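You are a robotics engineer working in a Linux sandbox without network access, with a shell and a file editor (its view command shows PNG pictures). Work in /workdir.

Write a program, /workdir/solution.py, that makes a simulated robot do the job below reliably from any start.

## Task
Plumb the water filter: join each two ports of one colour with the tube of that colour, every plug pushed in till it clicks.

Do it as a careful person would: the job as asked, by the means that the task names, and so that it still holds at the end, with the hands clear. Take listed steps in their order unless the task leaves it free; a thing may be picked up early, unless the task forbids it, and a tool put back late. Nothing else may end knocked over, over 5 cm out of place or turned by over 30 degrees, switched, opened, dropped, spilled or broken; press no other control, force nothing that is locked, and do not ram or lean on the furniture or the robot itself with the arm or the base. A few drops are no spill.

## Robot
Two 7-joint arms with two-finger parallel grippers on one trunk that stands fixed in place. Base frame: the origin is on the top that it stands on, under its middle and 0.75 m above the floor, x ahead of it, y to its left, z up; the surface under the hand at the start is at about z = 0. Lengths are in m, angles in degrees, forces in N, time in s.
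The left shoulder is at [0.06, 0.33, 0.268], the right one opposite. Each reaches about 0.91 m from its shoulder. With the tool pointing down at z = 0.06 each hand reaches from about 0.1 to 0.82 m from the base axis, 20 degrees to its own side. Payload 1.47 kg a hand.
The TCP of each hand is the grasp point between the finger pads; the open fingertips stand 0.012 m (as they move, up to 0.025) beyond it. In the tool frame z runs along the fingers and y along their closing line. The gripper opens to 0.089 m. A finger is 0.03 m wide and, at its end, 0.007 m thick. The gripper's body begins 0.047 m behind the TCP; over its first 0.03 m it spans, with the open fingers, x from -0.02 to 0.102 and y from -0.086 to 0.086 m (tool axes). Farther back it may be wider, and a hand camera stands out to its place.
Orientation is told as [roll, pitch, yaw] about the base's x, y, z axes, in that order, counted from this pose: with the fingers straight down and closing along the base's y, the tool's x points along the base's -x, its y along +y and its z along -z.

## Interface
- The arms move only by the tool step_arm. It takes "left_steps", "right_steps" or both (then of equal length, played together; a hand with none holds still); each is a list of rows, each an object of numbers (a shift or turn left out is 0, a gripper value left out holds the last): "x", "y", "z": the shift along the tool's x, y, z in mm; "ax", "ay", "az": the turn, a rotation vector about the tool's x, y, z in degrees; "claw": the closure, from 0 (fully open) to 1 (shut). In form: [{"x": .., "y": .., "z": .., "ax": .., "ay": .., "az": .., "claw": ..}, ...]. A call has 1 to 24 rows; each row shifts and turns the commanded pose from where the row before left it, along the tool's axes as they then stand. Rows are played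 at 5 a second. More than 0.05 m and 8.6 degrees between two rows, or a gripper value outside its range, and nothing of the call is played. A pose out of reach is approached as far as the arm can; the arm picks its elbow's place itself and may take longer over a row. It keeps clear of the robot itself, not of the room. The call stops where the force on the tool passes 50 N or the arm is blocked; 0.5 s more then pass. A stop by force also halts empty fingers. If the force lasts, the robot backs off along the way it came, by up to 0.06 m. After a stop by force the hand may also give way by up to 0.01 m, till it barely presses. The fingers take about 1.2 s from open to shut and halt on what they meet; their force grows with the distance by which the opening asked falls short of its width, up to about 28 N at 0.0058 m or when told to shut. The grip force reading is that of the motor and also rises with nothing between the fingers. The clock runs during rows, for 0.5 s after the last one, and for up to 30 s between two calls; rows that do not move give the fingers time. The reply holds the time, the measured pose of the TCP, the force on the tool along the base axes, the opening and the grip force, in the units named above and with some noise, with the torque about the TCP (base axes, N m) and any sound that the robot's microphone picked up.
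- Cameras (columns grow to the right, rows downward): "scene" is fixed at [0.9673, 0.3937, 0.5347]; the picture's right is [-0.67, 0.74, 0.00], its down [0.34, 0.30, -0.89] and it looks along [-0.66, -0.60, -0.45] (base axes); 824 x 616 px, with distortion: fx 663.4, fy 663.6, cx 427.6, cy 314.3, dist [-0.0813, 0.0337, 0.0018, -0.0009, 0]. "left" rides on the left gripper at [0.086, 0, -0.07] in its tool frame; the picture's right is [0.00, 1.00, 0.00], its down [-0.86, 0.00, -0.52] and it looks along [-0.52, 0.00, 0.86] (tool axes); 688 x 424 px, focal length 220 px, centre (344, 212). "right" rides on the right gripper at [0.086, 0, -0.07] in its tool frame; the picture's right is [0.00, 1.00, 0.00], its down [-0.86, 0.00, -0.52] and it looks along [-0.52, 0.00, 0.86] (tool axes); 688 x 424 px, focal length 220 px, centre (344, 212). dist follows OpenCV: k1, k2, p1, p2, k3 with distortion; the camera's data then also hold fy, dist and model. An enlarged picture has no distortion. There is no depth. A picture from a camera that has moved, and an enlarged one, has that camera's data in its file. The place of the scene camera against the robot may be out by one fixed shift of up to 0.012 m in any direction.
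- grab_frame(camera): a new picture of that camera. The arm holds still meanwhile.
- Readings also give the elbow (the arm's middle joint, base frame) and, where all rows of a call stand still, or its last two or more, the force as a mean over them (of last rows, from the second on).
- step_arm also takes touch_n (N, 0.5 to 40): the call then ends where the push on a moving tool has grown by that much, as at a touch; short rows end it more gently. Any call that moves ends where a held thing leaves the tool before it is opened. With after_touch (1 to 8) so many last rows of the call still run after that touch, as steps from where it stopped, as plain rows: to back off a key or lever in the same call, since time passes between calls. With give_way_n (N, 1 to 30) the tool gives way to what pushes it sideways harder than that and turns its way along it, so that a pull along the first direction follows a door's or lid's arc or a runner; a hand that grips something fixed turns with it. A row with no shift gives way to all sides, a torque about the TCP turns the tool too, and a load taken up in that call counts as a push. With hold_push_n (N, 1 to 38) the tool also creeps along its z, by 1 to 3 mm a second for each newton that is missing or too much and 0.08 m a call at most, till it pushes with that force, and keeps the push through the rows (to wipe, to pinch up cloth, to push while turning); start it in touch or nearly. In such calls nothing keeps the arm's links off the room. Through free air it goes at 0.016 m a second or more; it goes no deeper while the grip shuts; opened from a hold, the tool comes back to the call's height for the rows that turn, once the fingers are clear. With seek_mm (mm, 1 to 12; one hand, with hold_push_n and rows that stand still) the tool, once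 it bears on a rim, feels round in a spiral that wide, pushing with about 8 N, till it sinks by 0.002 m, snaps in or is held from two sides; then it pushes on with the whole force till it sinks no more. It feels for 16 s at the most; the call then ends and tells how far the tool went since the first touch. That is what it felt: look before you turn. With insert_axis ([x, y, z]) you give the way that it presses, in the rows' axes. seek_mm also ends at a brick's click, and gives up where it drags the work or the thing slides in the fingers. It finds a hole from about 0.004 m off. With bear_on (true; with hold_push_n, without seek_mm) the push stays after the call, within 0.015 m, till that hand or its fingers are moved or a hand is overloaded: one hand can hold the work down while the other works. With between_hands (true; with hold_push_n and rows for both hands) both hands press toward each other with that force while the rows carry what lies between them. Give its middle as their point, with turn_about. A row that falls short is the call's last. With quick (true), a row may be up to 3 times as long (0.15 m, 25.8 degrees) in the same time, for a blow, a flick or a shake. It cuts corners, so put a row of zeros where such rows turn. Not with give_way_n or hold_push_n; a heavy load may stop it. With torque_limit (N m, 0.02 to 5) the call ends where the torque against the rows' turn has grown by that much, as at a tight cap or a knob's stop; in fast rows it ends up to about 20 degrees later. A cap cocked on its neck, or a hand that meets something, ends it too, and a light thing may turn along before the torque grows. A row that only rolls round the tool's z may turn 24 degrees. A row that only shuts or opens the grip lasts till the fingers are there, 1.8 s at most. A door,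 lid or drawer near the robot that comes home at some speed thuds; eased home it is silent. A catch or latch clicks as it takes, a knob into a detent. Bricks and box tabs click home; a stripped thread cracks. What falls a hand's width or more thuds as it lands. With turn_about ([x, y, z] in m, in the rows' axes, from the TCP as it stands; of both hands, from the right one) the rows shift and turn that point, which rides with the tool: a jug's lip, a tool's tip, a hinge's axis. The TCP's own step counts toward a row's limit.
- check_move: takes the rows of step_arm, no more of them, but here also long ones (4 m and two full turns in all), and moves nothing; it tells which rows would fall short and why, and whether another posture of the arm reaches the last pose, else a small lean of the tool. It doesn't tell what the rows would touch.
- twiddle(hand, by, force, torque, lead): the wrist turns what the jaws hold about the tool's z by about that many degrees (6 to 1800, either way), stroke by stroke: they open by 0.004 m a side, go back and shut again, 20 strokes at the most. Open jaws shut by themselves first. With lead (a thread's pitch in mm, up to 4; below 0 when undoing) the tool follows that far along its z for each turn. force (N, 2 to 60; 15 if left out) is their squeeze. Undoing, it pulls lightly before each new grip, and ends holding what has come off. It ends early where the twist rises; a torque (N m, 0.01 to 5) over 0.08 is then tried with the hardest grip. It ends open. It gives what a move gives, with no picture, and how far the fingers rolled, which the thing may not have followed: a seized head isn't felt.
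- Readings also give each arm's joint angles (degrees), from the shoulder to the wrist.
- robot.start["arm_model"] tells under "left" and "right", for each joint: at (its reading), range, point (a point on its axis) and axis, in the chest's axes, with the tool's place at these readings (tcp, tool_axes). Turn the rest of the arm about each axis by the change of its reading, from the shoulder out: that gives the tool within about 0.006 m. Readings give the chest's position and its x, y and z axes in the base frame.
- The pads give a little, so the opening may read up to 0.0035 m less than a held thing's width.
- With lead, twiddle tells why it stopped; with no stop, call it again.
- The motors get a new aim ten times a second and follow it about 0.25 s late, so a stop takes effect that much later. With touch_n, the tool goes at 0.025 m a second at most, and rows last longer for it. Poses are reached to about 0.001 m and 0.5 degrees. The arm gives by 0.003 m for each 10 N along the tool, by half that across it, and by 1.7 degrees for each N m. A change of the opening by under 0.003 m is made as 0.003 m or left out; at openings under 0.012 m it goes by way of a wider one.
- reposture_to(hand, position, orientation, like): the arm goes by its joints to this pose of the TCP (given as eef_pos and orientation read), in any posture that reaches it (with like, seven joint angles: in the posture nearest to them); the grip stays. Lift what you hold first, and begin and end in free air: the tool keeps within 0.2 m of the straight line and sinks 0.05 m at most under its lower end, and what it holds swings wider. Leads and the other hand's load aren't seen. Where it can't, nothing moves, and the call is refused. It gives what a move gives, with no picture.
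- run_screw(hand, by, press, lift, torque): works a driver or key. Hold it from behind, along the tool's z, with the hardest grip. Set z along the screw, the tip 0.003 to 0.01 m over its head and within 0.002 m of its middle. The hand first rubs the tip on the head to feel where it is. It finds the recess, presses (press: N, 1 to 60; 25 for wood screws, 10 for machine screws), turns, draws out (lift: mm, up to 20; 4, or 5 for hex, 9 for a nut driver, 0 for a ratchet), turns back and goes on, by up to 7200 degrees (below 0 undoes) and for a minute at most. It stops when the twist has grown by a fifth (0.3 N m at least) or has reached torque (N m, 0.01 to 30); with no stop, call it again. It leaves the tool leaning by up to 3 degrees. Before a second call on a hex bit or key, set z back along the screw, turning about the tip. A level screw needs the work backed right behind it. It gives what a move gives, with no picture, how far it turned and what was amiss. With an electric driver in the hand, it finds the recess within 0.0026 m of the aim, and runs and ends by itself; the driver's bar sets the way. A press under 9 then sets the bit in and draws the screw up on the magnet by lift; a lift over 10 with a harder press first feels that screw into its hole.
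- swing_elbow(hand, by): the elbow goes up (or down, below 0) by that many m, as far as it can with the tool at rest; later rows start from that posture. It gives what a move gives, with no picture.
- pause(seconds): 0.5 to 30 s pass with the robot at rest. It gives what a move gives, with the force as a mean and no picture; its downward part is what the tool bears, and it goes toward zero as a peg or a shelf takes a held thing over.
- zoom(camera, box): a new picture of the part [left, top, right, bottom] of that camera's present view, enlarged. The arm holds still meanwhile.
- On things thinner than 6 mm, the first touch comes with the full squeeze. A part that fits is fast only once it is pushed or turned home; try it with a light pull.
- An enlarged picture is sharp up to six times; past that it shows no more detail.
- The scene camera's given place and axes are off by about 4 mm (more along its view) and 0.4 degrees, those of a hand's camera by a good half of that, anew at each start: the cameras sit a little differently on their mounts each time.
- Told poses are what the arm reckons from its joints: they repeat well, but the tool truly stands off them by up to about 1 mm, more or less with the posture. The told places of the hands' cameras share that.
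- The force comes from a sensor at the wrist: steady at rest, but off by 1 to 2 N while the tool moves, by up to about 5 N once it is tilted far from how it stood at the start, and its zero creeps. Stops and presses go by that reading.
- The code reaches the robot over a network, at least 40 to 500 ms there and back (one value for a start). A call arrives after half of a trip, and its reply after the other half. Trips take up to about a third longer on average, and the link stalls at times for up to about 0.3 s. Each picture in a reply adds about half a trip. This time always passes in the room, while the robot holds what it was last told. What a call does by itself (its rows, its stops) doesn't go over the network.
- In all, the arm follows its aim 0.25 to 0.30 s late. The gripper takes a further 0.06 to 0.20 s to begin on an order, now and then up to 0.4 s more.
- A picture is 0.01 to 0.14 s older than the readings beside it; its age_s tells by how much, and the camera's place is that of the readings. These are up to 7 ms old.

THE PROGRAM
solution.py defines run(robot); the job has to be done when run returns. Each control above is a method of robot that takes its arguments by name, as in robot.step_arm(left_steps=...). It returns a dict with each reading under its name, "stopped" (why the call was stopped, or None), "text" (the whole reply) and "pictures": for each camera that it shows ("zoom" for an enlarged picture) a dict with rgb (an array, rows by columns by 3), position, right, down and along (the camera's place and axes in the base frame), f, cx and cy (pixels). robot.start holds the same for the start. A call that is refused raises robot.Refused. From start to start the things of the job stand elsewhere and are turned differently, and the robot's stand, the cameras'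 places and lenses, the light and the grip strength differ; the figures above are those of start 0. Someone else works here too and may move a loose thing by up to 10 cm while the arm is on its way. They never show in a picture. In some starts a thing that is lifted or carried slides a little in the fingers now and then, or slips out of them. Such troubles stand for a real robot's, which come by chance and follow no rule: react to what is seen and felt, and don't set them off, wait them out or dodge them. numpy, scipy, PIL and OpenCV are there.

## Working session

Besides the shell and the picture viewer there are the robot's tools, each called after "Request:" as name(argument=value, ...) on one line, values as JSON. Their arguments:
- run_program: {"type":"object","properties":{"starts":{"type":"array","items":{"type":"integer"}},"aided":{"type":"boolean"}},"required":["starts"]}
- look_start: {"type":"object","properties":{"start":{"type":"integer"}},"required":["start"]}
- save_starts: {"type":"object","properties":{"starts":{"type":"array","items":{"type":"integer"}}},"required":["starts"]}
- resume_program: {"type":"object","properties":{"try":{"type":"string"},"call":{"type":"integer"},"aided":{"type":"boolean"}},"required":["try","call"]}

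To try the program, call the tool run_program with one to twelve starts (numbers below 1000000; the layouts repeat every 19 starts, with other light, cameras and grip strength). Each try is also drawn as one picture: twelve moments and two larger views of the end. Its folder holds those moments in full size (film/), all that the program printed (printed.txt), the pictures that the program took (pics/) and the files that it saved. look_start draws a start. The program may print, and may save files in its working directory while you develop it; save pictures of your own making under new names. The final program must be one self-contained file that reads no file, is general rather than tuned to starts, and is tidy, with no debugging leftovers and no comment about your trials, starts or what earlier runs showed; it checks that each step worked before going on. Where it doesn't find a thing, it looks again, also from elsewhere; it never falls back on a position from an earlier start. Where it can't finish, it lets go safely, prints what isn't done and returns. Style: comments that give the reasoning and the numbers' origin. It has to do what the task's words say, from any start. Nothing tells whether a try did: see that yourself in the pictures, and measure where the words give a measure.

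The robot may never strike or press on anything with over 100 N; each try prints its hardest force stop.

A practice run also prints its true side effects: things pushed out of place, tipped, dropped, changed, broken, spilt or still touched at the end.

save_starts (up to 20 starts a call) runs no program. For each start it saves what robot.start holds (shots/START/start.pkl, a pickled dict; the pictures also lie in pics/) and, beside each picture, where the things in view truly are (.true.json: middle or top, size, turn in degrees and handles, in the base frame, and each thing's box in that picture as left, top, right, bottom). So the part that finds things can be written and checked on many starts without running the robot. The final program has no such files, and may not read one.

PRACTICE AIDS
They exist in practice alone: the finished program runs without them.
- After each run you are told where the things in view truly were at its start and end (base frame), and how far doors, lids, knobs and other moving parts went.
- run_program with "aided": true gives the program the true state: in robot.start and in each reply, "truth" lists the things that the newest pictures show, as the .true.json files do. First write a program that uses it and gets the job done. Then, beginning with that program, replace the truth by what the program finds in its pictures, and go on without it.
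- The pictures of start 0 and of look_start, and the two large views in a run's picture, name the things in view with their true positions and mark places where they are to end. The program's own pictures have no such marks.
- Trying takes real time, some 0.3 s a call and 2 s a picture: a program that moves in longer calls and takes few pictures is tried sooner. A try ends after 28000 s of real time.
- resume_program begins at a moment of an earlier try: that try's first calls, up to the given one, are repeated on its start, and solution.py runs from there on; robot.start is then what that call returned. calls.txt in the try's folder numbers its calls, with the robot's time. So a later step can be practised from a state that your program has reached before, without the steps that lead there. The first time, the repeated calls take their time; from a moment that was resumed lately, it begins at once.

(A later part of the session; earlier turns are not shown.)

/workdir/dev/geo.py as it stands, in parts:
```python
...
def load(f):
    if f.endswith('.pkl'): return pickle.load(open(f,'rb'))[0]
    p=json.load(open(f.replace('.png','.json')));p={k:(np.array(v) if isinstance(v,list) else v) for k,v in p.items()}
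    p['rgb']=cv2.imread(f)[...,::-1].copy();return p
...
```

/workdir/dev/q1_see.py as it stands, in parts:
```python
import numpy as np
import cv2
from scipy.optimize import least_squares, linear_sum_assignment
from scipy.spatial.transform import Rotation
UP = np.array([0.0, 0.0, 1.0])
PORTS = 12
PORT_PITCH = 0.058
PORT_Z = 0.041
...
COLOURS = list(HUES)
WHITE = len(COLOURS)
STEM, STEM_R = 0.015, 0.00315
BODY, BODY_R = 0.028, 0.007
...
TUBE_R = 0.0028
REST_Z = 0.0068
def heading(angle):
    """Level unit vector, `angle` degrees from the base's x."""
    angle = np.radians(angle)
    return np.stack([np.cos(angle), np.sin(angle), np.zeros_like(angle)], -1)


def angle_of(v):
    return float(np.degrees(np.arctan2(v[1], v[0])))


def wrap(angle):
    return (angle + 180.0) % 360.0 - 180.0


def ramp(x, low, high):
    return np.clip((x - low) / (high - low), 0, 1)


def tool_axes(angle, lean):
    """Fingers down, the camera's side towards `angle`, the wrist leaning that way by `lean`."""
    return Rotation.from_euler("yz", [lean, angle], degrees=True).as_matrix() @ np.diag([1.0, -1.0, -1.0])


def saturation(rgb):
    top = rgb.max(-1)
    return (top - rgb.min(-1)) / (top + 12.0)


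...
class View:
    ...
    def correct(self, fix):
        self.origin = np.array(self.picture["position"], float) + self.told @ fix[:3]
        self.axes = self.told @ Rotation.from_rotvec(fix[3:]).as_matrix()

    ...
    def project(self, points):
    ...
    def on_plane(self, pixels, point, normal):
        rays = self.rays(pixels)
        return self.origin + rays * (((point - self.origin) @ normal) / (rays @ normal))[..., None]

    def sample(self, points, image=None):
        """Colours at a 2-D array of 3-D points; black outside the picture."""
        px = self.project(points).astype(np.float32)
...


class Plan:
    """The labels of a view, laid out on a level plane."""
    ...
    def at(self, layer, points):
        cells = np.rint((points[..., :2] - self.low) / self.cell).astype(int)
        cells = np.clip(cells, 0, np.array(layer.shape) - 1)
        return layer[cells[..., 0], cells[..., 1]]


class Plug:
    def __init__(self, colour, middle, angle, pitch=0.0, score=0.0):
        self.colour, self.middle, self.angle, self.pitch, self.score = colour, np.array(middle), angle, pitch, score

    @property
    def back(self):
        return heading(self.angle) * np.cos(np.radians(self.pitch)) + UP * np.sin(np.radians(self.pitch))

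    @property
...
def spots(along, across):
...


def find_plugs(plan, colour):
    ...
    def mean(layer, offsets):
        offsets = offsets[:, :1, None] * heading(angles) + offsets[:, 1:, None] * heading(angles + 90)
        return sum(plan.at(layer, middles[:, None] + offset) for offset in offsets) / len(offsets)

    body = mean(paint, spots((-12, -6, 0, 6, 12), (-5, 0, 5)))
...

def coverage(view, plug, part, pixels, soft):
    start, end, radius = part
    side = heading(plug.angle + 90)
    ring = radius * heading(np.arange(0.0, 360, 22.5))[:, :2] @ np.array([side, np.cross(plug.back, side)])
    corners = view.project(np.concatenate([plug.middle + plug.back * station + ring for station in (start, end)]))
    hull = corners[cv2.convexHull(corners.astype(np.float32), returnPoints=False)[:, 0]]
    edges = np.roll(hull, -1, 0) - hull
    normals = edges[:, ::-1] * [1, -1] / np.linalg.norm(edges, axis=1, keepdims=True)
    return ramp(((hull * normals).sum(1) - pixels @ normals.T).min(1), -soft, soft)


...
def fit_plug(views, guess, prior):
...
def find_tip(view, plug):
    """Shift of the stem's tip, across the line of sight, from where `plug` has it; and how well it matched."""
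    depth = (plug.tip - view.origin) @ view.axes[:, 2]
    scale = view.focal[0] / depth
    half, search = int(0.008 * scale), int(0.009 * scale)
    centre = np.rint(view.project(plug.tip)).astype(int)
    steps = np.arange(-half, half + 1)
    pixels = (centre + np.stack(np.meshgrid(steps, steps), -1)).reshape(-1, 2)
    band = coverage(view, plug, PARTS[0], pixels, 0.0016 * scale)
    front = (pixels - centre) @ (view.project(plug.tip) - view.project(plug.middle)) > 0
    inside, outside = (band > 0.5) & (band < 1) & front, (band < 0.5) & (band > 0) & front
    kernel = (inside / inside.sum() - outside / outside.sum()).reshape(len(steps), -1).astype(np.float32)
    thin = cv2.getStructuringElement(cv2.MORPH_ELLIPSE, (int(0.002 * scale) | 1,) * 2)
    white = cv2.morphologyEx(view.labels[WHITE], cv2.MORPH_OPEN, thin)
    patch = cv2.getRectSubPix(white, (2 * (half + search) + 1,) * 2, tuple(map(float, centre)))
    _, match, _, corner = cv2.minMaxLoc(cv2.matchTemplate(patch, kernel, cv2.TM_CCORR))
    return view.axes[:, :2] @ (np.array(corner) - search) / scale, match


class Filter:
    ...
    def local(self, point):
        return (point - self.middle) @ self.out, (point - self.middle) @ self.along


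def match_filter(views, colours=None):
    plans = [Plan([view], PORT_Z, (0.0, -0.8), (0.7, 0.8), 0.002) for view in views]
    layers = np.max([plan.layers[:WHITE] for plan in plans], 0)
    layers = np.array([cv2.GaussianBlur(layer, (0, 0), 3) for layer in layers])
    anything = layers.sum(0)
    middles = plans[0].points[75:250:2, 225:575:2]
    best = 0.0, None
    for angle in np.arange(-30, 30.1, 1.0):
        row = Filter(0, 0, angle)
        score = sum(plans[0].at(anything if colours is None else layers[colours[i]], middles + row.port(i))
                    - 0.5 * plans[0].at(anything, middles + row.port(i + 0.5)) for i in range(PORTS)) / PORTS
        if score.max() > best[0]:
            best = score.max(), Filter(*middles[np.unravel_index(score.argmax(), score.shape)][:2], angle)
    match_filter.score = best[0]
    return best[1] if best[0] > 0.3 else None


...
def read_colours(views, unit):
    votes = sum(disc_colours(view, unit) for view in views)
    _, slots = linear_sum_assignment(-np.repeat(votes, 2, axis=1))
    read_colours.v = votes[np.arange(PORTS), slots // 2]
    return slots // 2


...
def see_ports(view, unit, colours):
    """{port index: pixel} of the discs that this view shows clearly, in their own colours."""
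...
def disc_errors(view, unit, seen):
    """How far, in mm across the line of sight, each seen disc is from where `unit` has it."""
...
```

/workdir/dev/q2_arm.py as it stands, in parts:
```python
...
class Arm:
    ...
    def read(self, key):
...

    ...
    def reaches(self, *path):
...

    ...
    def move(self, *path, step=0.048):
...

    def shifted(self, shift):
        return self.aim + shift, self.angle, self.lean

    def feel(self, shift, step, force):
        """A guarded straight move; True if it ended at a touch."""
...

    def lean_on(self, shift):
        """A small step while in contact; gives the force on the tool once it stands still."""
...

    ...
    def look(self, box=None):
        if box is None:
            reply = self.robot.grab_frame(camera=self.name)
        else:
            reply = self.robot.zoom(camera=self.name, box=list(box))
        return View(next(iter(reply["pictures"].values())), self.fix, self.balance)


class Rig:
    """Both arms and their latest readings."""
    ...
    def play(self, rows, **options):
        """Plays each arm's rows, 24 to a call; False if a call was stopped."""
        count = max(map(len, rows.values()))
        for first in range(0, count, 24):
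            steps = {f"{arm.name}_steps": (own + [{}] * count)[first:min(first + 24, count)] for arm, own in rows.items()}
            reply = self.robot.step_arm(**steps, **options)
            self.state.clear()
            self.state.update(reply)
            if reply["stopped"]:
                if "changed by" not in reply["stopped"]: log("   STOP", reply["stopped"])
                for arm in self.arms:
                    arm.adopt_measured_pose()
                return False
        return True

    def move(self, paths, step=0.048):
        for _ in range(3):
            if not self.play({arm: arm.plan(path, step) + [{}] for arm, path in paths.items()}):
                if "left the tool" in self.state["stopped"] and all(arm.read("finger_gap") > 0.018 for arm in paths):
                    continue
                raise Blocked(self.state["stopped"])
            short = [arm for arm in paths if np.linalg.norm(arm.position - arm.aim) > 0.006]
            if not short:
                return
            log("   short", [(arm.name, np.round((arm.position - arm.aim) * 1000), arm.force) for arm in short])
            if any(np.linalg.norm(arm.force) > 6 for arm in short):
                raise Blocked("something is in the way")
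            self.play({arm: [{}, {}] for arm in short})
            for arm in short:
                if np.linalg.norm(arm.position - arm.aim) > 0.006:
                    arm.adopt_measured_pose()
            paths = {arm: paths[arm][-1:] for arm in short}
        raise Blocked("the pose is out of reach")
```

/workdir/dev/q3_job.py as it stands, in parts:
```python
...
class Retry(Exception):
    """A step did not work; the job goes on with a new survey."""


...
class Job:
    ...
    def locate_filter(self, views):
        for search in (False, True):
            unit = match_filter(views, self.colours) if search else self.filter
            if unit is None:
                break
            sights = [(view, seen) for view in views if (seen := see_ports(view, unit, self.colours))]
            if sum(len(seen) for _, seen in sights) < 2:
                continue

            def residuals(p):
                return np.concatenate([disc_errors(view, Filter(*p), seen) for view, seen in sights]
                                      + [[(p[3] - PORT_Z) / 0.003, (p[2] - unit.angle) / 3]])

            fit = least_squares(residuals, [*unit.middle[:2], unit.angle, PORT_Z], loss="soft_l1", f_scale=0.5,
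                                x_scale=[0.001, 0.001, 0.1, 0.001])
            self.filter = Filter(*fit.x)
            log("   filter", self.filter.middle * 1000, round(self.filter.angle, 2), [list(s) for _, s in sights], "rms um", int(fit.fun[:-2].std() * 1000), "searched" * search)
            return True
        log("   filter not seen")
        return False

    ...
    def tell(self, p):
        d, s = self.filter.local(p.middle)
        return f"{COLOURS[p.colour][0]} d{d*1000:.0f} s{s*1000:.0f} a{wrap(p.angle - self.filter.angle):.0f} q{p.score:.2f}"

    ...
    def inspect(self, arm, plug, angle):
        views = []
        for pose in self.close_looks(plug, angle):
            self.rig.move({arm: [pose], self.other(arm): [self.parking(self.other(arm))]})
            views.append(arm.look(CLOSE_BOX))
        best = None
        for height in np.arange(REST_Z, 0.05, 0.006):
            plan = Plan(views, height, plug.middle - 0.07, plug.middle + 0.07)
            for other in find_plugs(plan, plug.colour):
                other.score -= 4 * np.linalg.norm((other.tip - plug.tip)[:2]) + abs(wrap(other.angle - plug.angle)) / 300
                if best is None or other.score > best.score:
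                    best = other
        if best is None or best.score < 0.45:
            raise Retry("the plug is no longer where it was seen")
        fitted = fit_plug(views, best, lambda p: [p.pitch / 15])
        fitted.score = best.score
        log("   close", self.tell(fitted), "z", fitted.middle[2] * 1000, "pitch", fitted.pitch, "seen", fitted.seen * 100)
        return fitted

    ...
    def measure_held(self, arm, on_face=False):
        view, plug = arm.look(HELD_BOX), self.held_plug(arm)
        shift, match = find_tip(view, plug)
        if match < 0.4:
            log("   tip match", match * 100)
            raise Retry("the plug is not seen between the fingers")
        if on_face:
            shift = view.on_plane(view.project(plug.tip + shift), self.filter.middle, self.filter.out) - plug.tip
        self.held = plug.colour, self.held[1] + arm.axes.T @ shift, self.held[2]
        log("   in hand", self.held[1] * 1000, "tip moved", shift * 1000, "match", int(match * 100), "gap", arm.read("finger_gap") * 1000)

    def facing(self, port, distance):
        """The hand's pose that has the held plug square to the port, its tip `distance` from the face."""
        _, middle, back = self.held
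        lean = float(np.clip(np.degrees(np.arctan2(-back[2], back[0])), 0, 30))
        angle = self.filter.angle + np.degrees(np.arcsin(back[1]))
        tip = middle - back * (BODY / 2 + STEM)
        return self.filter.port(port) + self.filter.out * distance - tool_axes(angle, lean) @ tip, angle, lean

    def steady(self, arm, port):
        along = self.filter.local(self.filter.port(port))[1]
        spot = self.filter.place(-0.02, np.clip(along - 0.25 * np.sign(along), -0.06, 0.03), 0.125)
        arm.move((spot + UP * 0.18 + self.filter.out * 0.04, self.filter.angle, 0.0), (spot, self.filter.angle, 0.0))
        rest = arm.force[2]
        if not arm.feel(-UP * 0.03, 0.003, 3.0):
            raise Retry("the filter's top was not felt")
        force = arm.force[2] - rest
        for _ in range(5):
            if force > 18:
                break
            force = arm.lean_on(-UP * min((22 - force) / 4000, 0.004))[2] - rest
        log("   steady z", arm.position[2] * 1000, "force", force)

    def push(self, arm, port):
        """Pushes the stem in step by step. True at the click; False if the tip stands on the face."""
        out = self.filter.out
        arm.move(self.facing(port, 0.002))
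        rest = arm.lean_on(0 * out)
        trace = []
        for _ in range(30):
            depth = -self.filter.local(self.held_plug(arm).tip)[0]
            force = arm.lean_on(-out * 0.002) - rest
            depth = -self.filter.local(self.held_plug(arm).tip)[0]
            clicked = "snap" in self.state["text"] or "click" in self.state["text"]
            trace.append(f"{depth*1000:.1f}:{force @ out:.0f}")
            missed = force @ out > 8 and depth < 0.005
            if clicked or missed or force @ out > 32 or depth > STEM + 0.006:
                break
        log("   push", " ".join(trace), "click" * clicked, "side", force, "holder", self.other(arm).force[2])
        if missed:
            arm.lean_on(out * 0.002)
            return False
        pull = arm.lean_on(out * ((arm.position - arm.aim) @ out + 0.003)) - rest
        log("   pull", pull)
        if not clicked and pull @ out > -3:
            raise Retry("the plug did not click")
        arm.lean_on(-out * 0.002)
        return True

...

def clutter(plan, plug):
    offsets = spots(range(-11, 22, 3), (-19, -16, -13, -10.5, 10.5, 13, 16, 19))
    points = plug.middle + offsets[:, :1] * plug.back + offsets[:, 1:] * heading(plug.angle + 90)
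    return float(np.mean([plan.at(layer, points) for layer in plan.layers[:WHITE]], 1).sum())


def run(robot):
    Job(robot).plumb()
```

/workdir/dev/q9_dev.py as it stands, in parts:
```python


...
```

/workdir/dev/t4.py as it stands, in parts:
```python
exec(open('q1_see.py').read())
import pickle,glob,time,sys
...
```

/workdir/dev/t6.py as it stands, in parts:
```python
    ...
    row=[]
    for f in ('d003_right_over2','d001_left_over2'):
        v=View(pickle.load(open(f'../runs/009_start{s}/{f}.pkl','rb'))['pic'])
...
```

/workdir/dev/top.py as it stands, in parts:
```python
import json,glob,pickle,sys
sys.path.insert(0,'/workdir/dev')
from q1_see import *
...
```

```bash
cd /workdir/dev && cp q3_job.py old_q3_job.py && python3 - <<'EOF'
import re
s=open('q1_see.py').read()
s=s.replace('''    match_filter.score = best[0]\n''','').replace('''    read_colours.v = votes[np.arange(PORTS), slots // 2]\n''','')
s=s.replace('''        return (point - self.middle) @ self.out, (point - self.middle) @ self.along
''','''        return (point - self.middle) @ self.out, (point - self.middle) @ self.along

    def flat(self, points):
        return np.stack(self.local(points), -1)
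''')
s=s.replace('''        return layer[cells[..., 0], cells[..., 1]]
''','''        return layer[cells[..., 0], cells[..., 1]]

    def mean(self, layer, middles, angles, offsets):
        """A layer's mean over a pattern of offsets, for the pattern laid at each middle and at each angle."""
        offsets = offsets[:, :1, None] * heading(angles) + offsets[:, 1:, None] * heading(angles + 90)
        return sum(self.at(layer, middles[:, None] + offset) for offset in offsets) / len(offsets)

    def solid(self):
        """Each colour's cells, without the fringes (under 4 mm wide) that pictures have along edges."""
        return [cv2.morphologyEx((layer > 0.4).astype(np.uint8), cv2.MORPH_OPEN, disc(4)) for layer in self.layers[:WHITE]]
''')
s=s.replace('''        offsets = offsets[:, :1, None] * heading(angles) + offsets[:, 1:, None] * heading(angles + 90)
        return sum(plan.at(layer, middles[:, None] + offset) for offset in offsets) / len(offsets)
''','''        return plan.mean(layer, middles, angles, offsets)
''')
s=s.replace('''def tool_axes(''','''def disc(size):
    return cv2.getStructuringElement(cv2.MORPH_ELLIPSE, (size, size))


def tool_axes(''',1)
s=s.replace('''    thin = cv2.getStructuringElement(cv2.MORPH_ELLIPSE, (int(0.002 * scale) | 1,) * 2)
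    white = cv2.morphologyEx(view.labels[WHITE], cv2.MORPH_OPEN, thin)
''','''    white = cv2.morphologyEx(view.labels[WHITE], cv2.MORPH_OPEN, disc(int(0.002 * scale) | 1))
''')
s=s.replace('''def coverage(view''','''def clutter(plan, plug):
    """The share of the ground under the two open fingers that tubes and plugs take up."""
    offsets = spots(range(-10, 21, 3), (-19, -16.5, -14, -11.5, 11.5, 14, 16.5, 19))
    return float(plan.mean(plan.layers[:WHITE].sum(0), plug.middle[None], np.array([plug.angle]), offsets)[0, 0])


def find_stretch(plan, colour, near):
    """A straight piece of the tube with room for the fingers, as close to `near` as may be."""
    paint = plan.layers[colour]
    middles = plan.points[::2, ::2][paint[::2, ::2] > 0.7]
    if not len(middles):
        return None
    angles = np.arange(-90, 90, 7.5)
    line = plan.mean(paint, middles, angles, spots((-12, -6, 0, 6, 12), (-1.5, 1.5)))
    beside = plan.mean(plan.layers[:WHITE].sum(0), middles, angles, spots(range(-16, 17, 4), (-15, -11, -7, 7, 11, 15)))
    score = line - 5 * beside - 2 * np.linalg.norm((middles - near)[:, :2], axis=1)[:, None]
    index, turn = np.unravel_index(score.argmax(), score.shape)
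    return Plug(colour, middles[index], angles[turn], score=float(score.max()))


def crossings(masks, where):
    """Pairs of colours (upper, lower): the upper one fills a gap between two pieces of the lower."""
    pairs = set()
    for lower, mask in enumerate(masks):
        count, pieces = cv2.connectedComponents(mask)
        gaps = where & (sum(cv2.dilate((pieces == i).astype(np.uint8), disc(21)) for i in range(1, count)) > 1)
        pairs |= {(upper, lower) for upper in range(WHITE) if upper != lower and masks[upper][gaps].sum() > 25}
    return pairs


def coverage(view''',1)
s=s.replace("import numpy as np\nimport cv2\n","from itertools import permutations\n\nimport cv2\nimport numpy as np\n")
open('q1_see.py','w').write(s)

s=open('q2_arm.py').read()
s=s.replace('''    def shifted(self, shift):''','''    def glide(self, position, angle, lean, step=0.03):
        """A straight move that starts and ends softly, so that a hanging tube hardly swings."""
        start, goal = np.r_[self.aim, self.angle, self.lean], np.r_[position, angle, lean]
        count = int(np.pi / 2 * max(np.linalg.norm((goal - start)[:3]) / step, abs(goal[3] - start[3]) / 6)) + 2
        poses = start + (goal - start) * (1 - np.cos(np.linspace(0, np.pi, count + 1)[1:, None])) / 2
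        self.move(*[(pose[:3], pose[3], pose[4]) for pose in poses])

    def shifted(self, shift):''')
s=s.replace('''log("   STOP", reply["stopped"])''','''log("   STOP", reply["stopped"], [(a.name, a.position * 1000, a.force) for a in rows])''')
open('q2_arm.py','w').write(s)
EOF
cat > q3_plan.py <<'EOF'


TUBE_LENGTH = 0.33
TRAIL = 0.085
ARC_DEPTH = 0.18


def port_along(port):
    return (port - (PORTS - 1) / 2) * PORT_PITCH


def arc(port, mate):
    """Points (out, along) of a joined tube, taken as half an ellipse of the tube's length."""
    half = (port_along(mate) - port_along(port)) / 2
    depth = np.sqrt(max(2 * (TUBE_LENGTH / np.pi) ** 2 - half ** 2, 0))
    turn = np.linspace(0, np.pi, 40)
    return np.c_[BODY + depth * np.sin(turn), port_along(port) + half * (1 - np.cos(turn))]


def landing(port, mate):
    """Where a tube's second plug comes to lie once its first is in `port`."""
    return np.array([0.08, port_along(port) + np.sign(mate - port) * 0.135])


def zone(port, mate):
    """The stretch along the filter that a tube comes down on while it is joined, `port` first."""
    ends = port_along(port), port_along(mate), landing(port, mate)[1]
    return min(ends) - 0.03, max(ends) + 0.03


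class Tube:
    """One tube as a survey shows it."""

    def __init__(self, colour, ports, joined):
        self.colour, self.ports = colour, ports
        self.open = [port for port in ports if port not in joined]
        self.plugs, self.cells, self.under = [], np.empty((0, 2)), set()

    def mate(self, port):
        return sum(self.ports) - port

    def port_for(self, plug):
        """The plug on the left of the U goes to the left port, so that the tube ends without a twist."""
        return self.open[-1] if plug.side > 0 else self.open[0]

    def lies_in(self, low, high, near=-np.inf, far=ARC_DEPTH):
        """Whether more than a few mm of it (8 cells of 2 x 2 mm) lie in that box."""
        return ((self.cells > (near, low)) & (self.cells < (far, high))).all(1).sum() > 8


def best_order(tubes, handicap):
    """[(tube, its first port)] for the loose tubes, such that few have to be moved aside (0.25 each) and
    each second plug comes down clear of the tubes joined before it (up to 1 where it doesn't)."""
    loose = [tube for tube in tubes if len(tube.open) == 2]
    crowd, blockers = {}, {}
    for tube in loose:
        for port in tube.ports:
            spot, span = landing(port, tube.mate(port)), zone(port, tube.mate(port))
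            crowd[port] = {other: ramp(np.linalg.norm(arc(*other.ports) - spot, axis=1).min(), 0.055, 0.02) for other in tubes}
            blockers[port] = {other for other in loose if other is not tube and (other.lies_in(*span) or other in tube.under)}
    best = np.inf, []
    for order in permutations(loose):
        total, steps, done, moved = 0.0, [], set(tubes) - set(loose), set()
        for tube in order:
            cost, port = min((handicap[port] + sum(crowd[port][other] for other in done)
                              + 0.25 * len(blockers[port] - done - moved), port) for port in tube.ports)
            total += cost * (1.1 - 0.02 * len(steps))
            steps.append((tube, port))
            done.add(tube)
            moved |= blockers[port]
        if total < best[0]:
            best = total, steps
    return best[1]
EOF
cat > q4_job.py <<'EOF'


OPEN_GAP = 0.022
FINGERTIP = 0.0245
GRIP_BACK = 0.005
LEAN = 4.0
LOW_Z, HIGH_Z = 0.11, 0.34
HIGH_REACH, LOW_REACH = 0.6, 0.69
WIDE_BOX, CLOSE_BOX, HELD_BOX = (120, 5, 568, 281), (229, 130, 459, 272), (263, 222, 425, 322)
HAND = np.array([(x, side * y, z) for side in (-1, 1) for x, y, z in (
    (-0.015, 0.02, 0.025), (0.015, 0.02, 0.025), (-0.02, 0.035, -0.02), (0.02, 0.035, -0.02), (-0.02, 0.065, -0.047),
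    (0.102, 0.065, -0.047), (-0.04, 0.065, -0.1), (0.04, 0.065, -0.1), (-0.04, 0.03, -0.083), (0.12, 0.03, -0.08))])


class Retry(Exception):
    """A step did not work; the job goes on with a new survey."""


def log(*a):
    print(*[np.round(x, 1) if isinstance(x, (np.ndarray, float, np.floating)) else x for x in a], flush=True)


class Job:
    def __init__(self, robot):
        self.robot, self.rig = robot, Rig(robot)
        self.arms, self.state = self.rig.arms, self.rig.state
        self.filter = self.colours = self.bench = self.held = None
        self.tubes, self.plans, self.order = [], [], []
        self.joined, self.failures = set(), []

    def other(self, arm):
        return self.arms[arm is self.arms[0]]

    def lookout(self, arm, along=0.46):
        return self.filter.place(0.12, arm.side * along, 0.29), self.filter.angle, -10.0

    # Seeing

    def look_down(self, along):
        self.rig.move({arm: [self.lookout(arm, along)] for arm in self.arms})
        return [arm.look(WIDE_BOX) for arm in self.arms]

    def prepare(self):
        scene = View(self.robot.start["pictures"]["scene"])
        self.filter = match_filter([scene])
        views = self.look_down(0.25)
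        for arm, view in zip(self.arms, views):
            arm.balance = view.balance
        self.colours = read_colours(views + [scene], self.filter)
        self.filter = match_filter(views, self.colours)
        log("".join(COLOURS[c][0] for c in self.colours))
        for arm in self.arms:
            self.calibrate(arm)
            arm.grip(OPEN_GAP)

    def calibrate(self, arm):
        unit = self.filter
        middle = np.clip(arm.side * 0.12, *(arm.shoulder[1] - unit.middle[1] + np.array([-0.25, 0.25])))
        sights = []
        for out, along, z, turn, lean in ((0.2, 0, 0.2, 0, 22), (0.13, -0.08, 0.1, -35, 15), (0.13, 0.08, 0.1, 35, 15),
                                          (0.06, 0, 0.095, 0, 10)):
            pose = unit.place(out, middle + along, z), unit.angle + turn, lean
            self.rig.move({arm: [pose], self.other(arm): [self.lookout(self.other(arm))]})
            view = arm.look()
            seen = see_ports(view, unit, self.colours)
            if seen:
                sights.append((view, seen))

        def residuals(p):
            errors = [p[4:7] / 0.01, p[7:] / 0.017, [(p[3] - PORT_Z) / 0.003]]
            for view, seen in sights:
                view.correct(p[4:])
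                errors.append(disc_errors(view, Filter(*p[:4]), seen))
            return np.concatenate(errors)

        fit = least_squares(residuals, [*unit.middle[:2], unit.angle, PORT_Z, *np.zeros(6)], loss="soft_l1",
                            f_scale=0.5, x_scale=[0.001, 0.001, 0.1] + [0.001] * 7)
        self.filter, arm.fix = Filter(*fit.x[:4]), fit.x[4:]
        print(arm.name, "fix", np.round(arm.fix, 5).tolist(), "bal", np.round(arm.balance.astype(float), 3).tolist())  #dev
        log("cal", [len(s) for _, s in sights], "rms um", fit.fun[7:].std() * 1000, self.filter.middle * 1000, self.filter.angle)
        arm.move(arm.shifted(UP * 0.1))

    def locate_filter(self, views):
        for search in (False, True):
            unit = match_filter(views, self.colours) if search else self.filter
            if unit is None:
                break
            sights = [(view, seen) for view in views if (seen := see_ports(view, unit, self.colours))]
            if sum(len(seen) for _, seen in sights) < 2:
                continue

            def residuals(p):
                return np.concatenate([disc_errors(view, Filter(*p), seen) for view, seen in sights]
                                      + [[(p[3] - PORT_Z) / 0.003, (p[2] - unit.angle) / 3]])

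            fit = least_squares(residuals, [*unit.middle[:2], unit.angle, PORT_Z], loss="soft_l1", f_scale=0.5,
                                x_scale=[0.001, 0.001, 0.1, 0.001])
            log("   filter", fit.x[[0, 1, 3]] * 1000, round(fit.x[2], 2), [len(s) for _, s in sights], "rms um", int(fit.fun[:-2].std() * 1000), "searched" * search)
            if abs(fit.x[3] - PORT_Z) < 0.004:
                self.filter = Filter(*fit.x)
                return True
        log("   filter not seen")
        return False

    def table_plan(self, views, height, low, high):
        """A plan of what lies on the table: the filter and the plugs that sit in it are blanked."""
        plan = Plan(views, height, low, high)
        out, along = self.filter.local(plan.points)
        blank = (out < 0.003) & (np.abs(along) < 0.37)
        for view in views:
            share = (view.origin[2] - PORT_Z) / (view.origin[2] - height)
            out, along = self.filter.local(view.origin + (plan.points - view.origin) * share)
            for port in self.joined:
                blank |= (out < BODY + 0.004) & (np.abs(along - port_along(port)) < 0.011)
        plan.layers[:, blank] = 0
        return plan

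    def measure_bench(self, views):
        """How far the wooden top goes along the filter, each way; walls and the next table are grey."""
        steps = np.arange(0.36, 0.76, 0.005)
        ends = []
        for arm, view in zip(self.arms, views):
            points = np.array([[self.filter.place(out, arm.side * step, 0.0) for out in np.arange(0.04, 0.2, 0.01)] for step in steps])
            wood = np.median(saturation(view.sample(points) * view.balance), 1) > 0.22
            ends.append(arm.side * steps[np.append(wood[:-1], False).argmin()])
        self.bench = sorted(ends)
        log("bench", np.array(self.bench) * 1000)

    def survey(self):
        views = self.look_down(0.16)
        self.locate_filter(views)
        views += self.look_down(0.46)
        if self.bench is None:
            self.measure_bench(views[2:])
        self.tubes = [Tube(colour, [port for port in range(PORTS) if self.colours[port] == colour], self.joined)
                      for colour in range(WHITE)]
        self.plans, found = [], []
        sides = np.array([view.origin[1] for view in views])
        for index, view in enumerate(views):
            plan = self.table_plan([view], REST_Z, view.origin - [0.3, 0.27, 0], view.origin + [0.17, 0.27, 0])
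            self.plans.append(plan)
            own = np.abs(plan.points[..., 1:2] - sides).argmin(-1) == index
            masks = plan.solid()
            for upper, lower in crossings(masks, own):
                self.tubes[lower].under.add(self.tubes[upper])
            for tube, mask in zip(self.tubes, masks):
                tube.cells = np.r_[tube.cells, self.filter.flat(plan.points[::2, ::2][(own & (mask > 0))[::2, ::2]])]
                for plug in find_plugs(plan, tube.colour) if tube.open else []:
                    plug.clutter = clutter(plan, plug)
                    found.append((plug.score - 0.5 * abs(plug.middle[1] - view.origin[1]), plug))
        for _, plug in sorted(found, key=lambda entry: -entry[0]):
            tube = self.tubes[plug.colour]
            if plug.score > 0.65 and len(tube.plugs) < len(tube.open) and len(tube.cells) and all(
                    np.linalg.norm(plug.middle - other.middle) > 0.011 for other in tube.plugs):
                plug.side = np.sign(np.cross(plug.back, plug.middle - self.filter.place(*tube.cells.mean(0), 0.0))[2])
                tube.plugs.append(plug)
        log(f"t={self.state['clock']:.0f} call {getattr(self.robot, 'calls', 0)} survey")
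        for tube in self.tubes:  #dev
            if tube.open: log("     ", COLOURS[tube.colour], len(tube.cells), "under", "".join(COLOURS[t.colour][0] for t in tube.under), "|", " | ".join(self.tell(p) + f" c{p.clutter:.2f} {p.side:+.0f}" for p in tube.plugs))  #dev

    def tell(self, p):  #dev
        d, s = self.filter.local(p.middle)  #dev
        return f"{COLOURS[p.colour][0]} d{d*1000:.0f} s{s*1000:.0f} a{wrap(p.angle - self.filter.angle):.0f} q{p.score:.2f}"  #dev

    # Deciding

    def covers(self, arm, point, reach):
        """Whether the point is within that level distance of the shoulder and clear of the other, waiting hand."""
        return np.linalg.norm((point - arm.shoulder)[:2]) < reach and arm.side * self.filter.local(point)[1] > -0.22

    def serves(self, arm, port):
        return arm.side * port_along(port) > -0.18 and self.covers(arm, self.filter.port(port) + self.filter.out * 0.05, 0.62)

    def direct(self, point, port):
        """Whether one arm can take a plug from this point to the port."""
        return any(self.serves(arm, port) and self.covers(arm, point, LOW_REACH) for arm in self.arms)

    def difficulty(self, plug):
        """From 0 for a plug that lies free; from 1 on it isn't tried."""
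        failed = sum(other.colour == plug.colour and np.linalg.norm((other.middle - plug.middle)[:2]) < 0.012
                     for other in self.failures)
        return 3 * plug.clutter + max(0.85 - plug.score, 0) + 0.7 * failed

    def next_tube(self):
        """(tube, port): the port is None where the tube has to be moved aside."""
        handicap = {port: 0.1 for port in range(PORTS)}
        for tube in self.tubes:
            for plug in tube.plugs:
                port = tube.port_for(plug)
                handicap[port] = 0.1 * min(self.difficulty(plug), 1) + 0.2 * (not self.direct(plug.middle, port))
        self.order = [(tube, tube.open[0]) for tube in self.tubes if len(tube.open) == 1] + best_order(self.tubes, handicap)
        log("   order", " ".join(f"{COLOURS[t.colour][0]}{p}" for t, p in self.order))
        first, port = self.order[0]
        if len(first.open) == 1:
            return first, port
        loose = [tube for tube, _ in self.order[1:] if len(tube.open) == 2]
        blockers = [tube for tube in loose if tube in first.under or tube.lies_in(*zone(port, first.mate(port)))]
        if not blockers:
            return first, port
        tube = blockers[-1]
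        for _ in loose:
            tube = next((upper for upper in [first] + loose if upper in tube.under and tube not in upper.under), tube)
        return tube, None

    def resting_place(self, arm, tube, side):
        """(cost, out, along) of the best place for this arm to lay the tube's plug down."""
        rank = [other for other, _ in self.order].index(tube)
        port = self.order[rank][1]
        others = [other for other in self.tubes if other is not tube]
        options = [(np.inf, 0.1, 0.0)]
        for along in np.arange(self.bench[0] + 0.11, self.bench[1] - 0.105, 0.01):
            low, high = np.sort([along, along - side * TRAIL]) + [-0.02, 0.02]
            for out in (0.06, 0.085, 0.11, 0.135, 0.16):
                point = self.filter.place(out, along, 0.0)
                if not self.covers(arm, point, HIGH_REACH + 0.03):
                    continue
                cost = 0.3 * abs(out - 0.085) + 0.05 * abs(along - port_along(port))
                cost += (0.2 if rank else 2.0) * (not self.direct(point, port))
                cost += sum(0.5 * other.lies_in(along - room, along + room, out - 0.035, out + 0.04)
                            for other in others for room in (0.022, 0.032))
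                if len(tube.open) == 1:
                    options.append((cost + 3 * abs(along - landing(tube.mate(port), port)[1]), out, along))
                    continue
                for index, (other, first) in enumerate(self.order):
                    if other is not tube:
                        cost += (0.6 if index < rank else 0.3) * other.lies_in(low, high, out - 0.03, out + 0.2)
                    span = zone(first, other.mate(first))
                    if index < rank and low < span[1] and high > span[0]:
                        cost += 0.25 if index else 2.0
                options.append((cost, out, along))
        return min(options)

    def hand_is_clear(self, position, angle, lean):
        points = position + HAND @ tool_axes(angle, lean).T
        out, along = self.filter.local(points)
        low = ((out < 0.004) & (points[:, 2] < 0.086)) | ((out < -0.026) & (points[:, 2] < 0.24))
        return not (low & (np.abs(along) < 0.39)).any()

    def grasp_pose(self, plug, angle, lean):
        axes = tool_axes(angle, lean)
        return plug.middle + plug.back * GRIP_BACK - axes[:, 2] * (FINGERTIP - 0.006), angle, lean

    def close_looks(self, plug, angle):
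        above = plug.middle * [1, 1, 0] + heading(angle) * 0.012 + UP * 0.1
        return [(above + heading(angle + 90) * side, angle, 8.0) for side in (-0.022, 0.022)]

    def approach(self, arm, plug, turn):
        """The hand's angle for taking the plug, `turn` degrees from the plug's own; None if it can't."""
        bearing = arm.bearing(plug.middle)
        angle = bearing + wrap(plug.angle + turn - bearing)
        poses = self.close_looks(plug, angle) + [self.grasp_pose(plug, angle, LEAN)]
        if abs(angle - bearing) < 160 and all(self.hand_is_clear(*pose) for pose in poses) and arm.reaches(*poses):
            return angle
        return None

    # Handling

    def close_views(self, arm, plug, angle):
        views = []
        for pose in self.close_looks(plug, angle):
            arm.move(pose)
            views.append(arm.look(CLOSE_BOX))
        return views

    def inspect(self, arm, plug, angle):
        views, best = self.close_views(arm, plug, angle), None
        for height in np.arange(REST_Z, 0.04, 0.006):
            plan = self.table_plan(views, height, plug.middle - 0.07, plug.middle + 0.07)
            for other in find_plugs(plan, plug.colour):
                other.score -= 4 * np.linalg.norm((other.tip - plug.tip)[:2]) + abs(wrap(other.angle - plug.angle)) / 300
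                if best is None or other.score > best.score:
                    best = other
        if best is None or best.score < 0.5 or np.linalg.norm((best.middle - plug.middle)[:2]) > 0.03:
            raise Retry("the plug is no longer where it was seen")

        def prior(p):
            lowest = min(p.tip[2] - STEM_R, p.middle[2] - BODY / 2 * abs(p.back[2]) - BODY_R + 0.001)
            return [p.pitch / 15, min(lowest, 0) / 0.0003]

        fitted = fit_plug(views, best, prior)
        fitted.score = best.score  #dev
        log("   close", self.tell(fitted), "z", fitted.middle[2] * 1000, "pitch", fitted.pitch, "seen", fitted.seen * 100,
            "clutter", 100 * clutter(self.table_plan(views, REST_Z, plug.middle - 0.07, plug.middle + 0.07), fitted))
        return fitted

    def reach_down(self, arm, pose):
        """Lowers the open fingers to the pose, the last 20 mm by feel; gives how far above it they stopped."""
        arm.move((pose[0] + UP * 0.05, *pose[1:]), (pose[0] + UP * 0.02, *pose[1:]))
        touched = arm.feel(-UP * 0.0215, 0.003, 3.0)
        log("   down", touched, (arm.position - pose[0]) * 1000, "z", arm.position[2] * 1000, arm.force)
        return arm.position[2] - pose[0][2]

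    def lift(self, arm, z):
        """Backs a little away from the filter first: a lying stem can be under its front edge."""
        away = self.filter.out * np.clip(0.06 - self.filter.local(arm.aim)[0], 0, 0.02)
        arm.move(arm.shifted(away + UP * 0.002), ((arm.aim + away) * [1, 1, 0] + UP * z, arm.angle, arm.lean), step=0.02)

    def check_hold(self, arm):
        if not 0.011 < arm.read("finger_gap") < 0.0162:
            log("   gap", arm.read("finger_gap") * 1000)
            raise Retry("the fingers do not hold the plug's body")

    def pick(self, arm, plug, angle):
        seen = self.inspect(arm, plug, angle)
        angle += wrap(seen.angle - plug.angle)
        for tilt in np.linspace(np.clip(-seen.pitch, -20, 15), 0, 5):
            pose = self.grasp_pose(seen, angle, LEAN + tilt)
            if self.hand_is_clear(*pose):
                break
        if self.reach_down(arm, pose) > 0.0045:
            raise Retry("a finger came down on something")
        arm.grip(0.0)
        middle, back = arm.axes.T @ (seen.middle - arm.position), arm.axes.T @ seen.back
        self.held = seen.colour, middle * [1, 0, 1], back * [1, 0, 1] / np.linalg.norm(back[[0, 2]])
        log("   gap", arm.read("finger_gap") * 1000, "held", middle * 1000, arm.force)
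        self.check_hold(arm)
        self.lift(arm, LOW_Z)
        self.check_hold(arm)

    def carry(self, arm, out, along):
        """Takes a loose tube, hanging from one plug, over the others; ends low over (out, along)."""
        def high(point):
            offset = (point - arm.shoulder) * [1, 1, 0]
            return arm.shoulder * [1, 1, 0] + offset * min(HIGH_REACH / np.linalg.norm(offset), 1) + UP * HIGH_Z

        unit = self.filter
        over = unit.place(out - 0.04, along, 0.0)
        arm.glide(high(unit.place(max(unit.local(arm.aim)[0], 0.06), unit.local(arm.aim)[1], 0.0)), arm.angle, LEAN)
        log("   high", arm.force, arm.read("finger_gap") * 1000)
        self.check_hold(arm)
        arm.glide(high(over), unit.angle, LEAN)
        self.check_hold(arm)
        arm.glide(over + UP * 0.23, unit.angle, LEAN, step=0.015)
        arm.glide(unit.place(out, along, LOW_Z), unit.angle, LEAN, step=0.02)
        self.check_hold(arm)

    def lay_down(self, arm, out, along):
        spot = self.filter.place(out, along, 0.0)
        arm.move((spot + UP * LOW_Z, self.filter.angle, LEAN), (spot + UP * 0.05, self.filter.angle, LEAN), step=0.02)
        arm.feel(-UP * 0.025, 0.003, 3.0)
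        log("   laid z", arm.position[2] * 1000)
        arm.grip(OPEN_GAP)

    def held_plug(self, arm):
        colour, middle, back = self.held
        back = arm.axes @ back
        return Plug(colour, arm.position + arm.axes @ middle, angle_of(back), np.degrees(np.arcsin(back[2])))

    def measure_held(self, arm, on_face=False):
        view, plug = arm.look(HELD_BOX), self.held_plug(arm)
        shift, match = find_tip(view, plug)
        if match < 0.6:
            log("   tip match", match * 100, shift * 1000)
            raise Retry("the plug's stem is not seen where it should be")
        if on_face:
            shift = view.on_plane(view.project(plug.tip + shift), self.filter.middle, self.filter.out) - plug.tip
        self.held = plug.colour, self.held[1] + arm.axes.T @ shift, self.held[2]
        log("   in hand", self.held[1] * 1000, "tip moved", shift * 1000, "match", int(match * 100), "gap", arm.read("finger_gap") * 1000)

    def facing(self, port, distance):
        """The hand's pose that has the held plug square to the port, its tip `distance` from the face."""
        _, middle, back = self.held
        lean = float(np.clip(np.degrees(np.arctan2(-back[2], back[0])), 0, 30))
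        tip = tool_axes(self.filter.angle, lean) @ (middle - back * (BODY / 2 + STEM))
        return self.filter.port(port) + UP * 0.0004 + self.filter.out * distance - tip, self.filter.angle, lean

    def steady(self, arm, port):
        along = port_along(port)
        spot = self.filter.place(-0.02, np.clip(along - 0.25 * np.sign(along), -0.06, 0.03), 0.125)
        arm.move((spot + UP * 0.18 + self.filter.out * 0.04, self.filter.angle, 0.0), (spot, self.filter.angle, 0.0))
        rest = arm.force[2]
        if not arm.feel(-UP * 0.03, 0.003, 3.0):
            raise Retry("the filter's top was not felt")
        force = arm.force[2] - rest
        for _ in range(5):
            if force > 18:
                break
            force = arm.lean_on(-UP * min((22 - force) / 4000, 0.004))[2] - rest
        log("   steady z", arm.position[2] * 1000, "force", force)

    def push(self, arm, port):
        """Pushes the stem in step by step. Gives "home", "missed" (the tip stands on the face) or "stuck"."""
        out = self.filter.out
        arm.move(self.facing(port, 0.002))
        rest, force, clicked = arm.lean_on(0 * out), np.zeros(3), False
        trace = []  #dev
        for _ in range(25):
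            sideways = force - out * (force @ out)
            force = arm.lean_on(-out * 0.002 + np.clip(sideways / 4000, -0.001, 0.001)) - rest
            depth = -self.filter.local(self.held_plug(arm).tip)[0]
            clicked |= "snap" in self.state["text"] or "click" in self.state["text"]
            trace.append(f"{depth*1000:.1f}:{force @ out:.0f}" + "*" * clicked)  #dev
            if clicked and depth > 0.01:
                log("   push", " ".join(trace), "side", force)
                return "home"
            if force @ out > (8 if depth < 0.004 else 30) or depth > STEM + 0.008:
                break
        log("   push", " ".join(trace), "side", force, "FAILED")
        return "missed" if depth < 0.004 else "stuck"

    def relax(self, arm):
        """Takes the strain out of an arm that presses, so that it doesn't jump when it lets go."""
        arm.lean_on(arm.position - arm.aim)

    def insert(self, arm, port):
        position, angle, lean = self.facing(port, 0.012)
        arm.move((position * [1, 1, 0] + UP * LOW_Z, angle, lean), step=0.02)
        self.check_hold(arm)
        if abs(port_along(port)) > 0.18:
            self.steady(self.other(arm), port)
        if not self.locate_filter([arm.look()]):
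            raise Retry("the ports are not seen")
        for _ in range(4):
            position, angle, lean = self.facing(port, 0.012)
            arm.move((position * [1, 1, 0] + UP * arm.aim[2], angle, lean), (position + UP * 0.005, angle, lean), step=0.02)
            self.locate_filter([arm.look()])
            self.measure_held(arm)
            outcome = self.push(arm, port)
            self.relax(arm)
            if outcome == "missed":
                self.measure_held(arm, on_face=True)
                arm.move(arm.shifted(self.filter.out * 0.004))
                outcome = self.push(arm, port)
                self.relax(arm)
            if outcome != "home" and arm.feel(self.filter.out * (0.008 + (STEM if outcome == "stuck" else 0)), 0.002, 12.0):
                log("   held against a pull", arm.force)
                self.relax(arm)
                outcome = "home"
            if outcome == "home":
                self.joined.add(port)
                log("   HOME", port, arm.force)
                arm.grip(OPEN_GAP)
                return
        raise Retry("the plug did not go home")

    def withdraw(self):
        for arm in self.arms:
            if arm.read("finger_gap") < OPEN_GAP - 0.004:
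                arm.grip(OPEN_GAP)
            if arm.aim[2] < 0.2:
                out = max(0.06 - self.filter.local(arm.aim)[0], 0)
                arm.move(arm.shifted(UP * 0.05), (arm.aim * [1, 1, 0] + self.filter.out * out + UP * 0.22, arm.angle, arm.lean), step=0.03)

    def move_tube(self, tube, port):
        """Takes the tube by a plug, to `port` if that can be done and else to a resting place.
        False if no plug can be taken."""
        options = []
        for plug in tube.plugs:
            for arm in self.arms:
                if self.difficulty(plug) < 1 and self.covers(arm, plug.middle, LOW_REACH + 0.04):
                    cost = self.difficulty(plug) + 0.1 * np.linalg.norm(plug.middle - arm.shoulder)
                    if port == tube.port_for(plug) and self.serves(arm, port):
                        options.append((cost - 1, plug, arm, None))
                    else:
                        extra, *place = self.resting_place(arm, tube, plug.side)
                        options.append((cost + extra, plug, arm, place))
        for cost, plug, arm, place in sorted(options, key=lambda option: option[0]):
            angle = self.approach(arm, plug, 0)
            if angle is None:
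                continue
            log(">>", self.tell(plug), arm.name, f"cost {cost:.2f}", "to", port if place is None else np.array(place) * 1000)
            self.failures.append(plug)
            self.pick(arm, plug, angle)
            self.failures.pop()
            if len(tube.open) == 2:
                self.locate_filter([arm.look()]) if abs(wrap(angle - self.filter.angle)) < 45 else None
                self.carry(arm, *(place or (0.055, port_along(port) - plug.side * 0.05)))
            if place is None:
                try:
                    self.insert(arm, port)
                    return True
                except Retry as trouble:
                    log("!!", trouble)
                    place = self.resting_place(arm, tube, plug.side)[1:] if len(tube.open) == 1 else (0.085, port_along(port))
                    self.lift(arm, LOW_Z)
            self.lay_down(arm, *place)
            return True
        return False

    def tug(self, tube):
        """Frees a plug that the fingers can't take: holds the tube itself near it and sets it down a little way off."""
        unit = self.filter
        plug = min(tube.plugs, key=self.difficulty, default=None)
        if not len(tube.cells):
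            raise Retry(f"the {COLOURS[tube.colour]} tube is not seen")
        near = plug.middle if plug else unit.place(*tube.cells.mean(0), 0.0)
        plan = min(self.plans, key=lambda plan: abs(plan.points[..., 1].mean() - near[1]))
        stretch = find_stretch(plan, tube.colour, near)
        ways = [(arm, self.approach(arm, stretch, turn)) for arm in self.arms for turn in (0, 180)
                if stretch and self.covers(arm, stretch.middle, LOW_REACH + 0.04)]
        ways = [(arm, angle) for arm, angle in ways if angle is not None]
        if not ways:
            raise Retry("no piece of the tube can be reached")
        arm, angle = min(ways, key=lambda way: np.linalg.norm(stretch.middle - way[0].shoulder) + abs(way[1]) / 500)
        log(">> tug", self.tell(stretch), arm.name)
        views = self.close_views(arm, stretch, angle)
        seen = [find_stretch(self.table_plan(views, height, stretch.middle - 0.04, stretch.middle + 0.04), tube.colour, stretch.middle)
                for height in np.arange(TUBE_R, 0.04, 0.004)]
        seen = max(filter(None, seen), key=lambda piece: piece.score, default=None)
        if seen is None:
            raise Retry("the tube is no longer where it was seen")
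        angle += wrap(2 * (seen.angle - angle)) / 2
        log("   close", self.tell(seen), "z", seen.middle[2] * 1000)
        cells = np.concatenate([other.cells for other in self.tubes])
        start, grip = unit.flat(near), unit.flat(seen.middle)
        carried = np.linspace(start, grip, 10)
        cells = cells[np.linalg.norm(cells[:, None] - carried, axis=-1).min(1) > 0.013]

        def room(shift):
            spot = start + shift
            return min(np.linalg.norm(cells - spot, axis=1).min(), spot[0] - 0.02, 0.22 - spot[0], spot[1] - self.bench[0] - 0.05,
                       self.bench[1] - 0.08 - spot[1], 0.05) - 0.1 * np.linalg.norm(shift)

        shift = max((length * heading(turn)[:2] for length in (0.03, 0.05, 0.07) for turn in np.arange(0.0, 360, 20)), key=room)
        log("   shift", shift * 1000, "room", room(shift) * 1000)
        arm.grip(0.016)
        self.reach_down(arm, (seen.middle * [1, 1, 0] + UP * (max(seen.middle[2] - 0.012, 0.0) + FINGERTIP + 0.001), angle, 0.0))
        arm.grip(0.003)
        log("   gap", arm.read("finger_gap") * 1000)
        self.lift(arm, 0.09)
        spot = unit.place(*(grip + shift), 0.0)
        arm.move((spot + UP * 0.09, angle, 0.0), (spot + UP * 0.05, angle, 0.0), step=0.015)
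        arm.feel(-UP * 0.024, 0.003, 3.0)
        arm.grip(OPEN_GAP)

    def plumb(self):
        self.prepare()
        for _ in range(32):
            self.survey()
            if len(self.joined) == PORTS:
                break
            try:
                tube, port = self.next_tube()
                if not self.move_tube(tube, port):
                    self.tug(tube)
            except (Retry, Blocked) as trouble:
                log("!!", trouble)
            self.withdraw()
        log("joined", len(self.joined), sorted(self.joined), "t", self.state["clock"])


def run(robot):
    Job(robot).plumb()
EOF
cat > build.sh <<'EOF'
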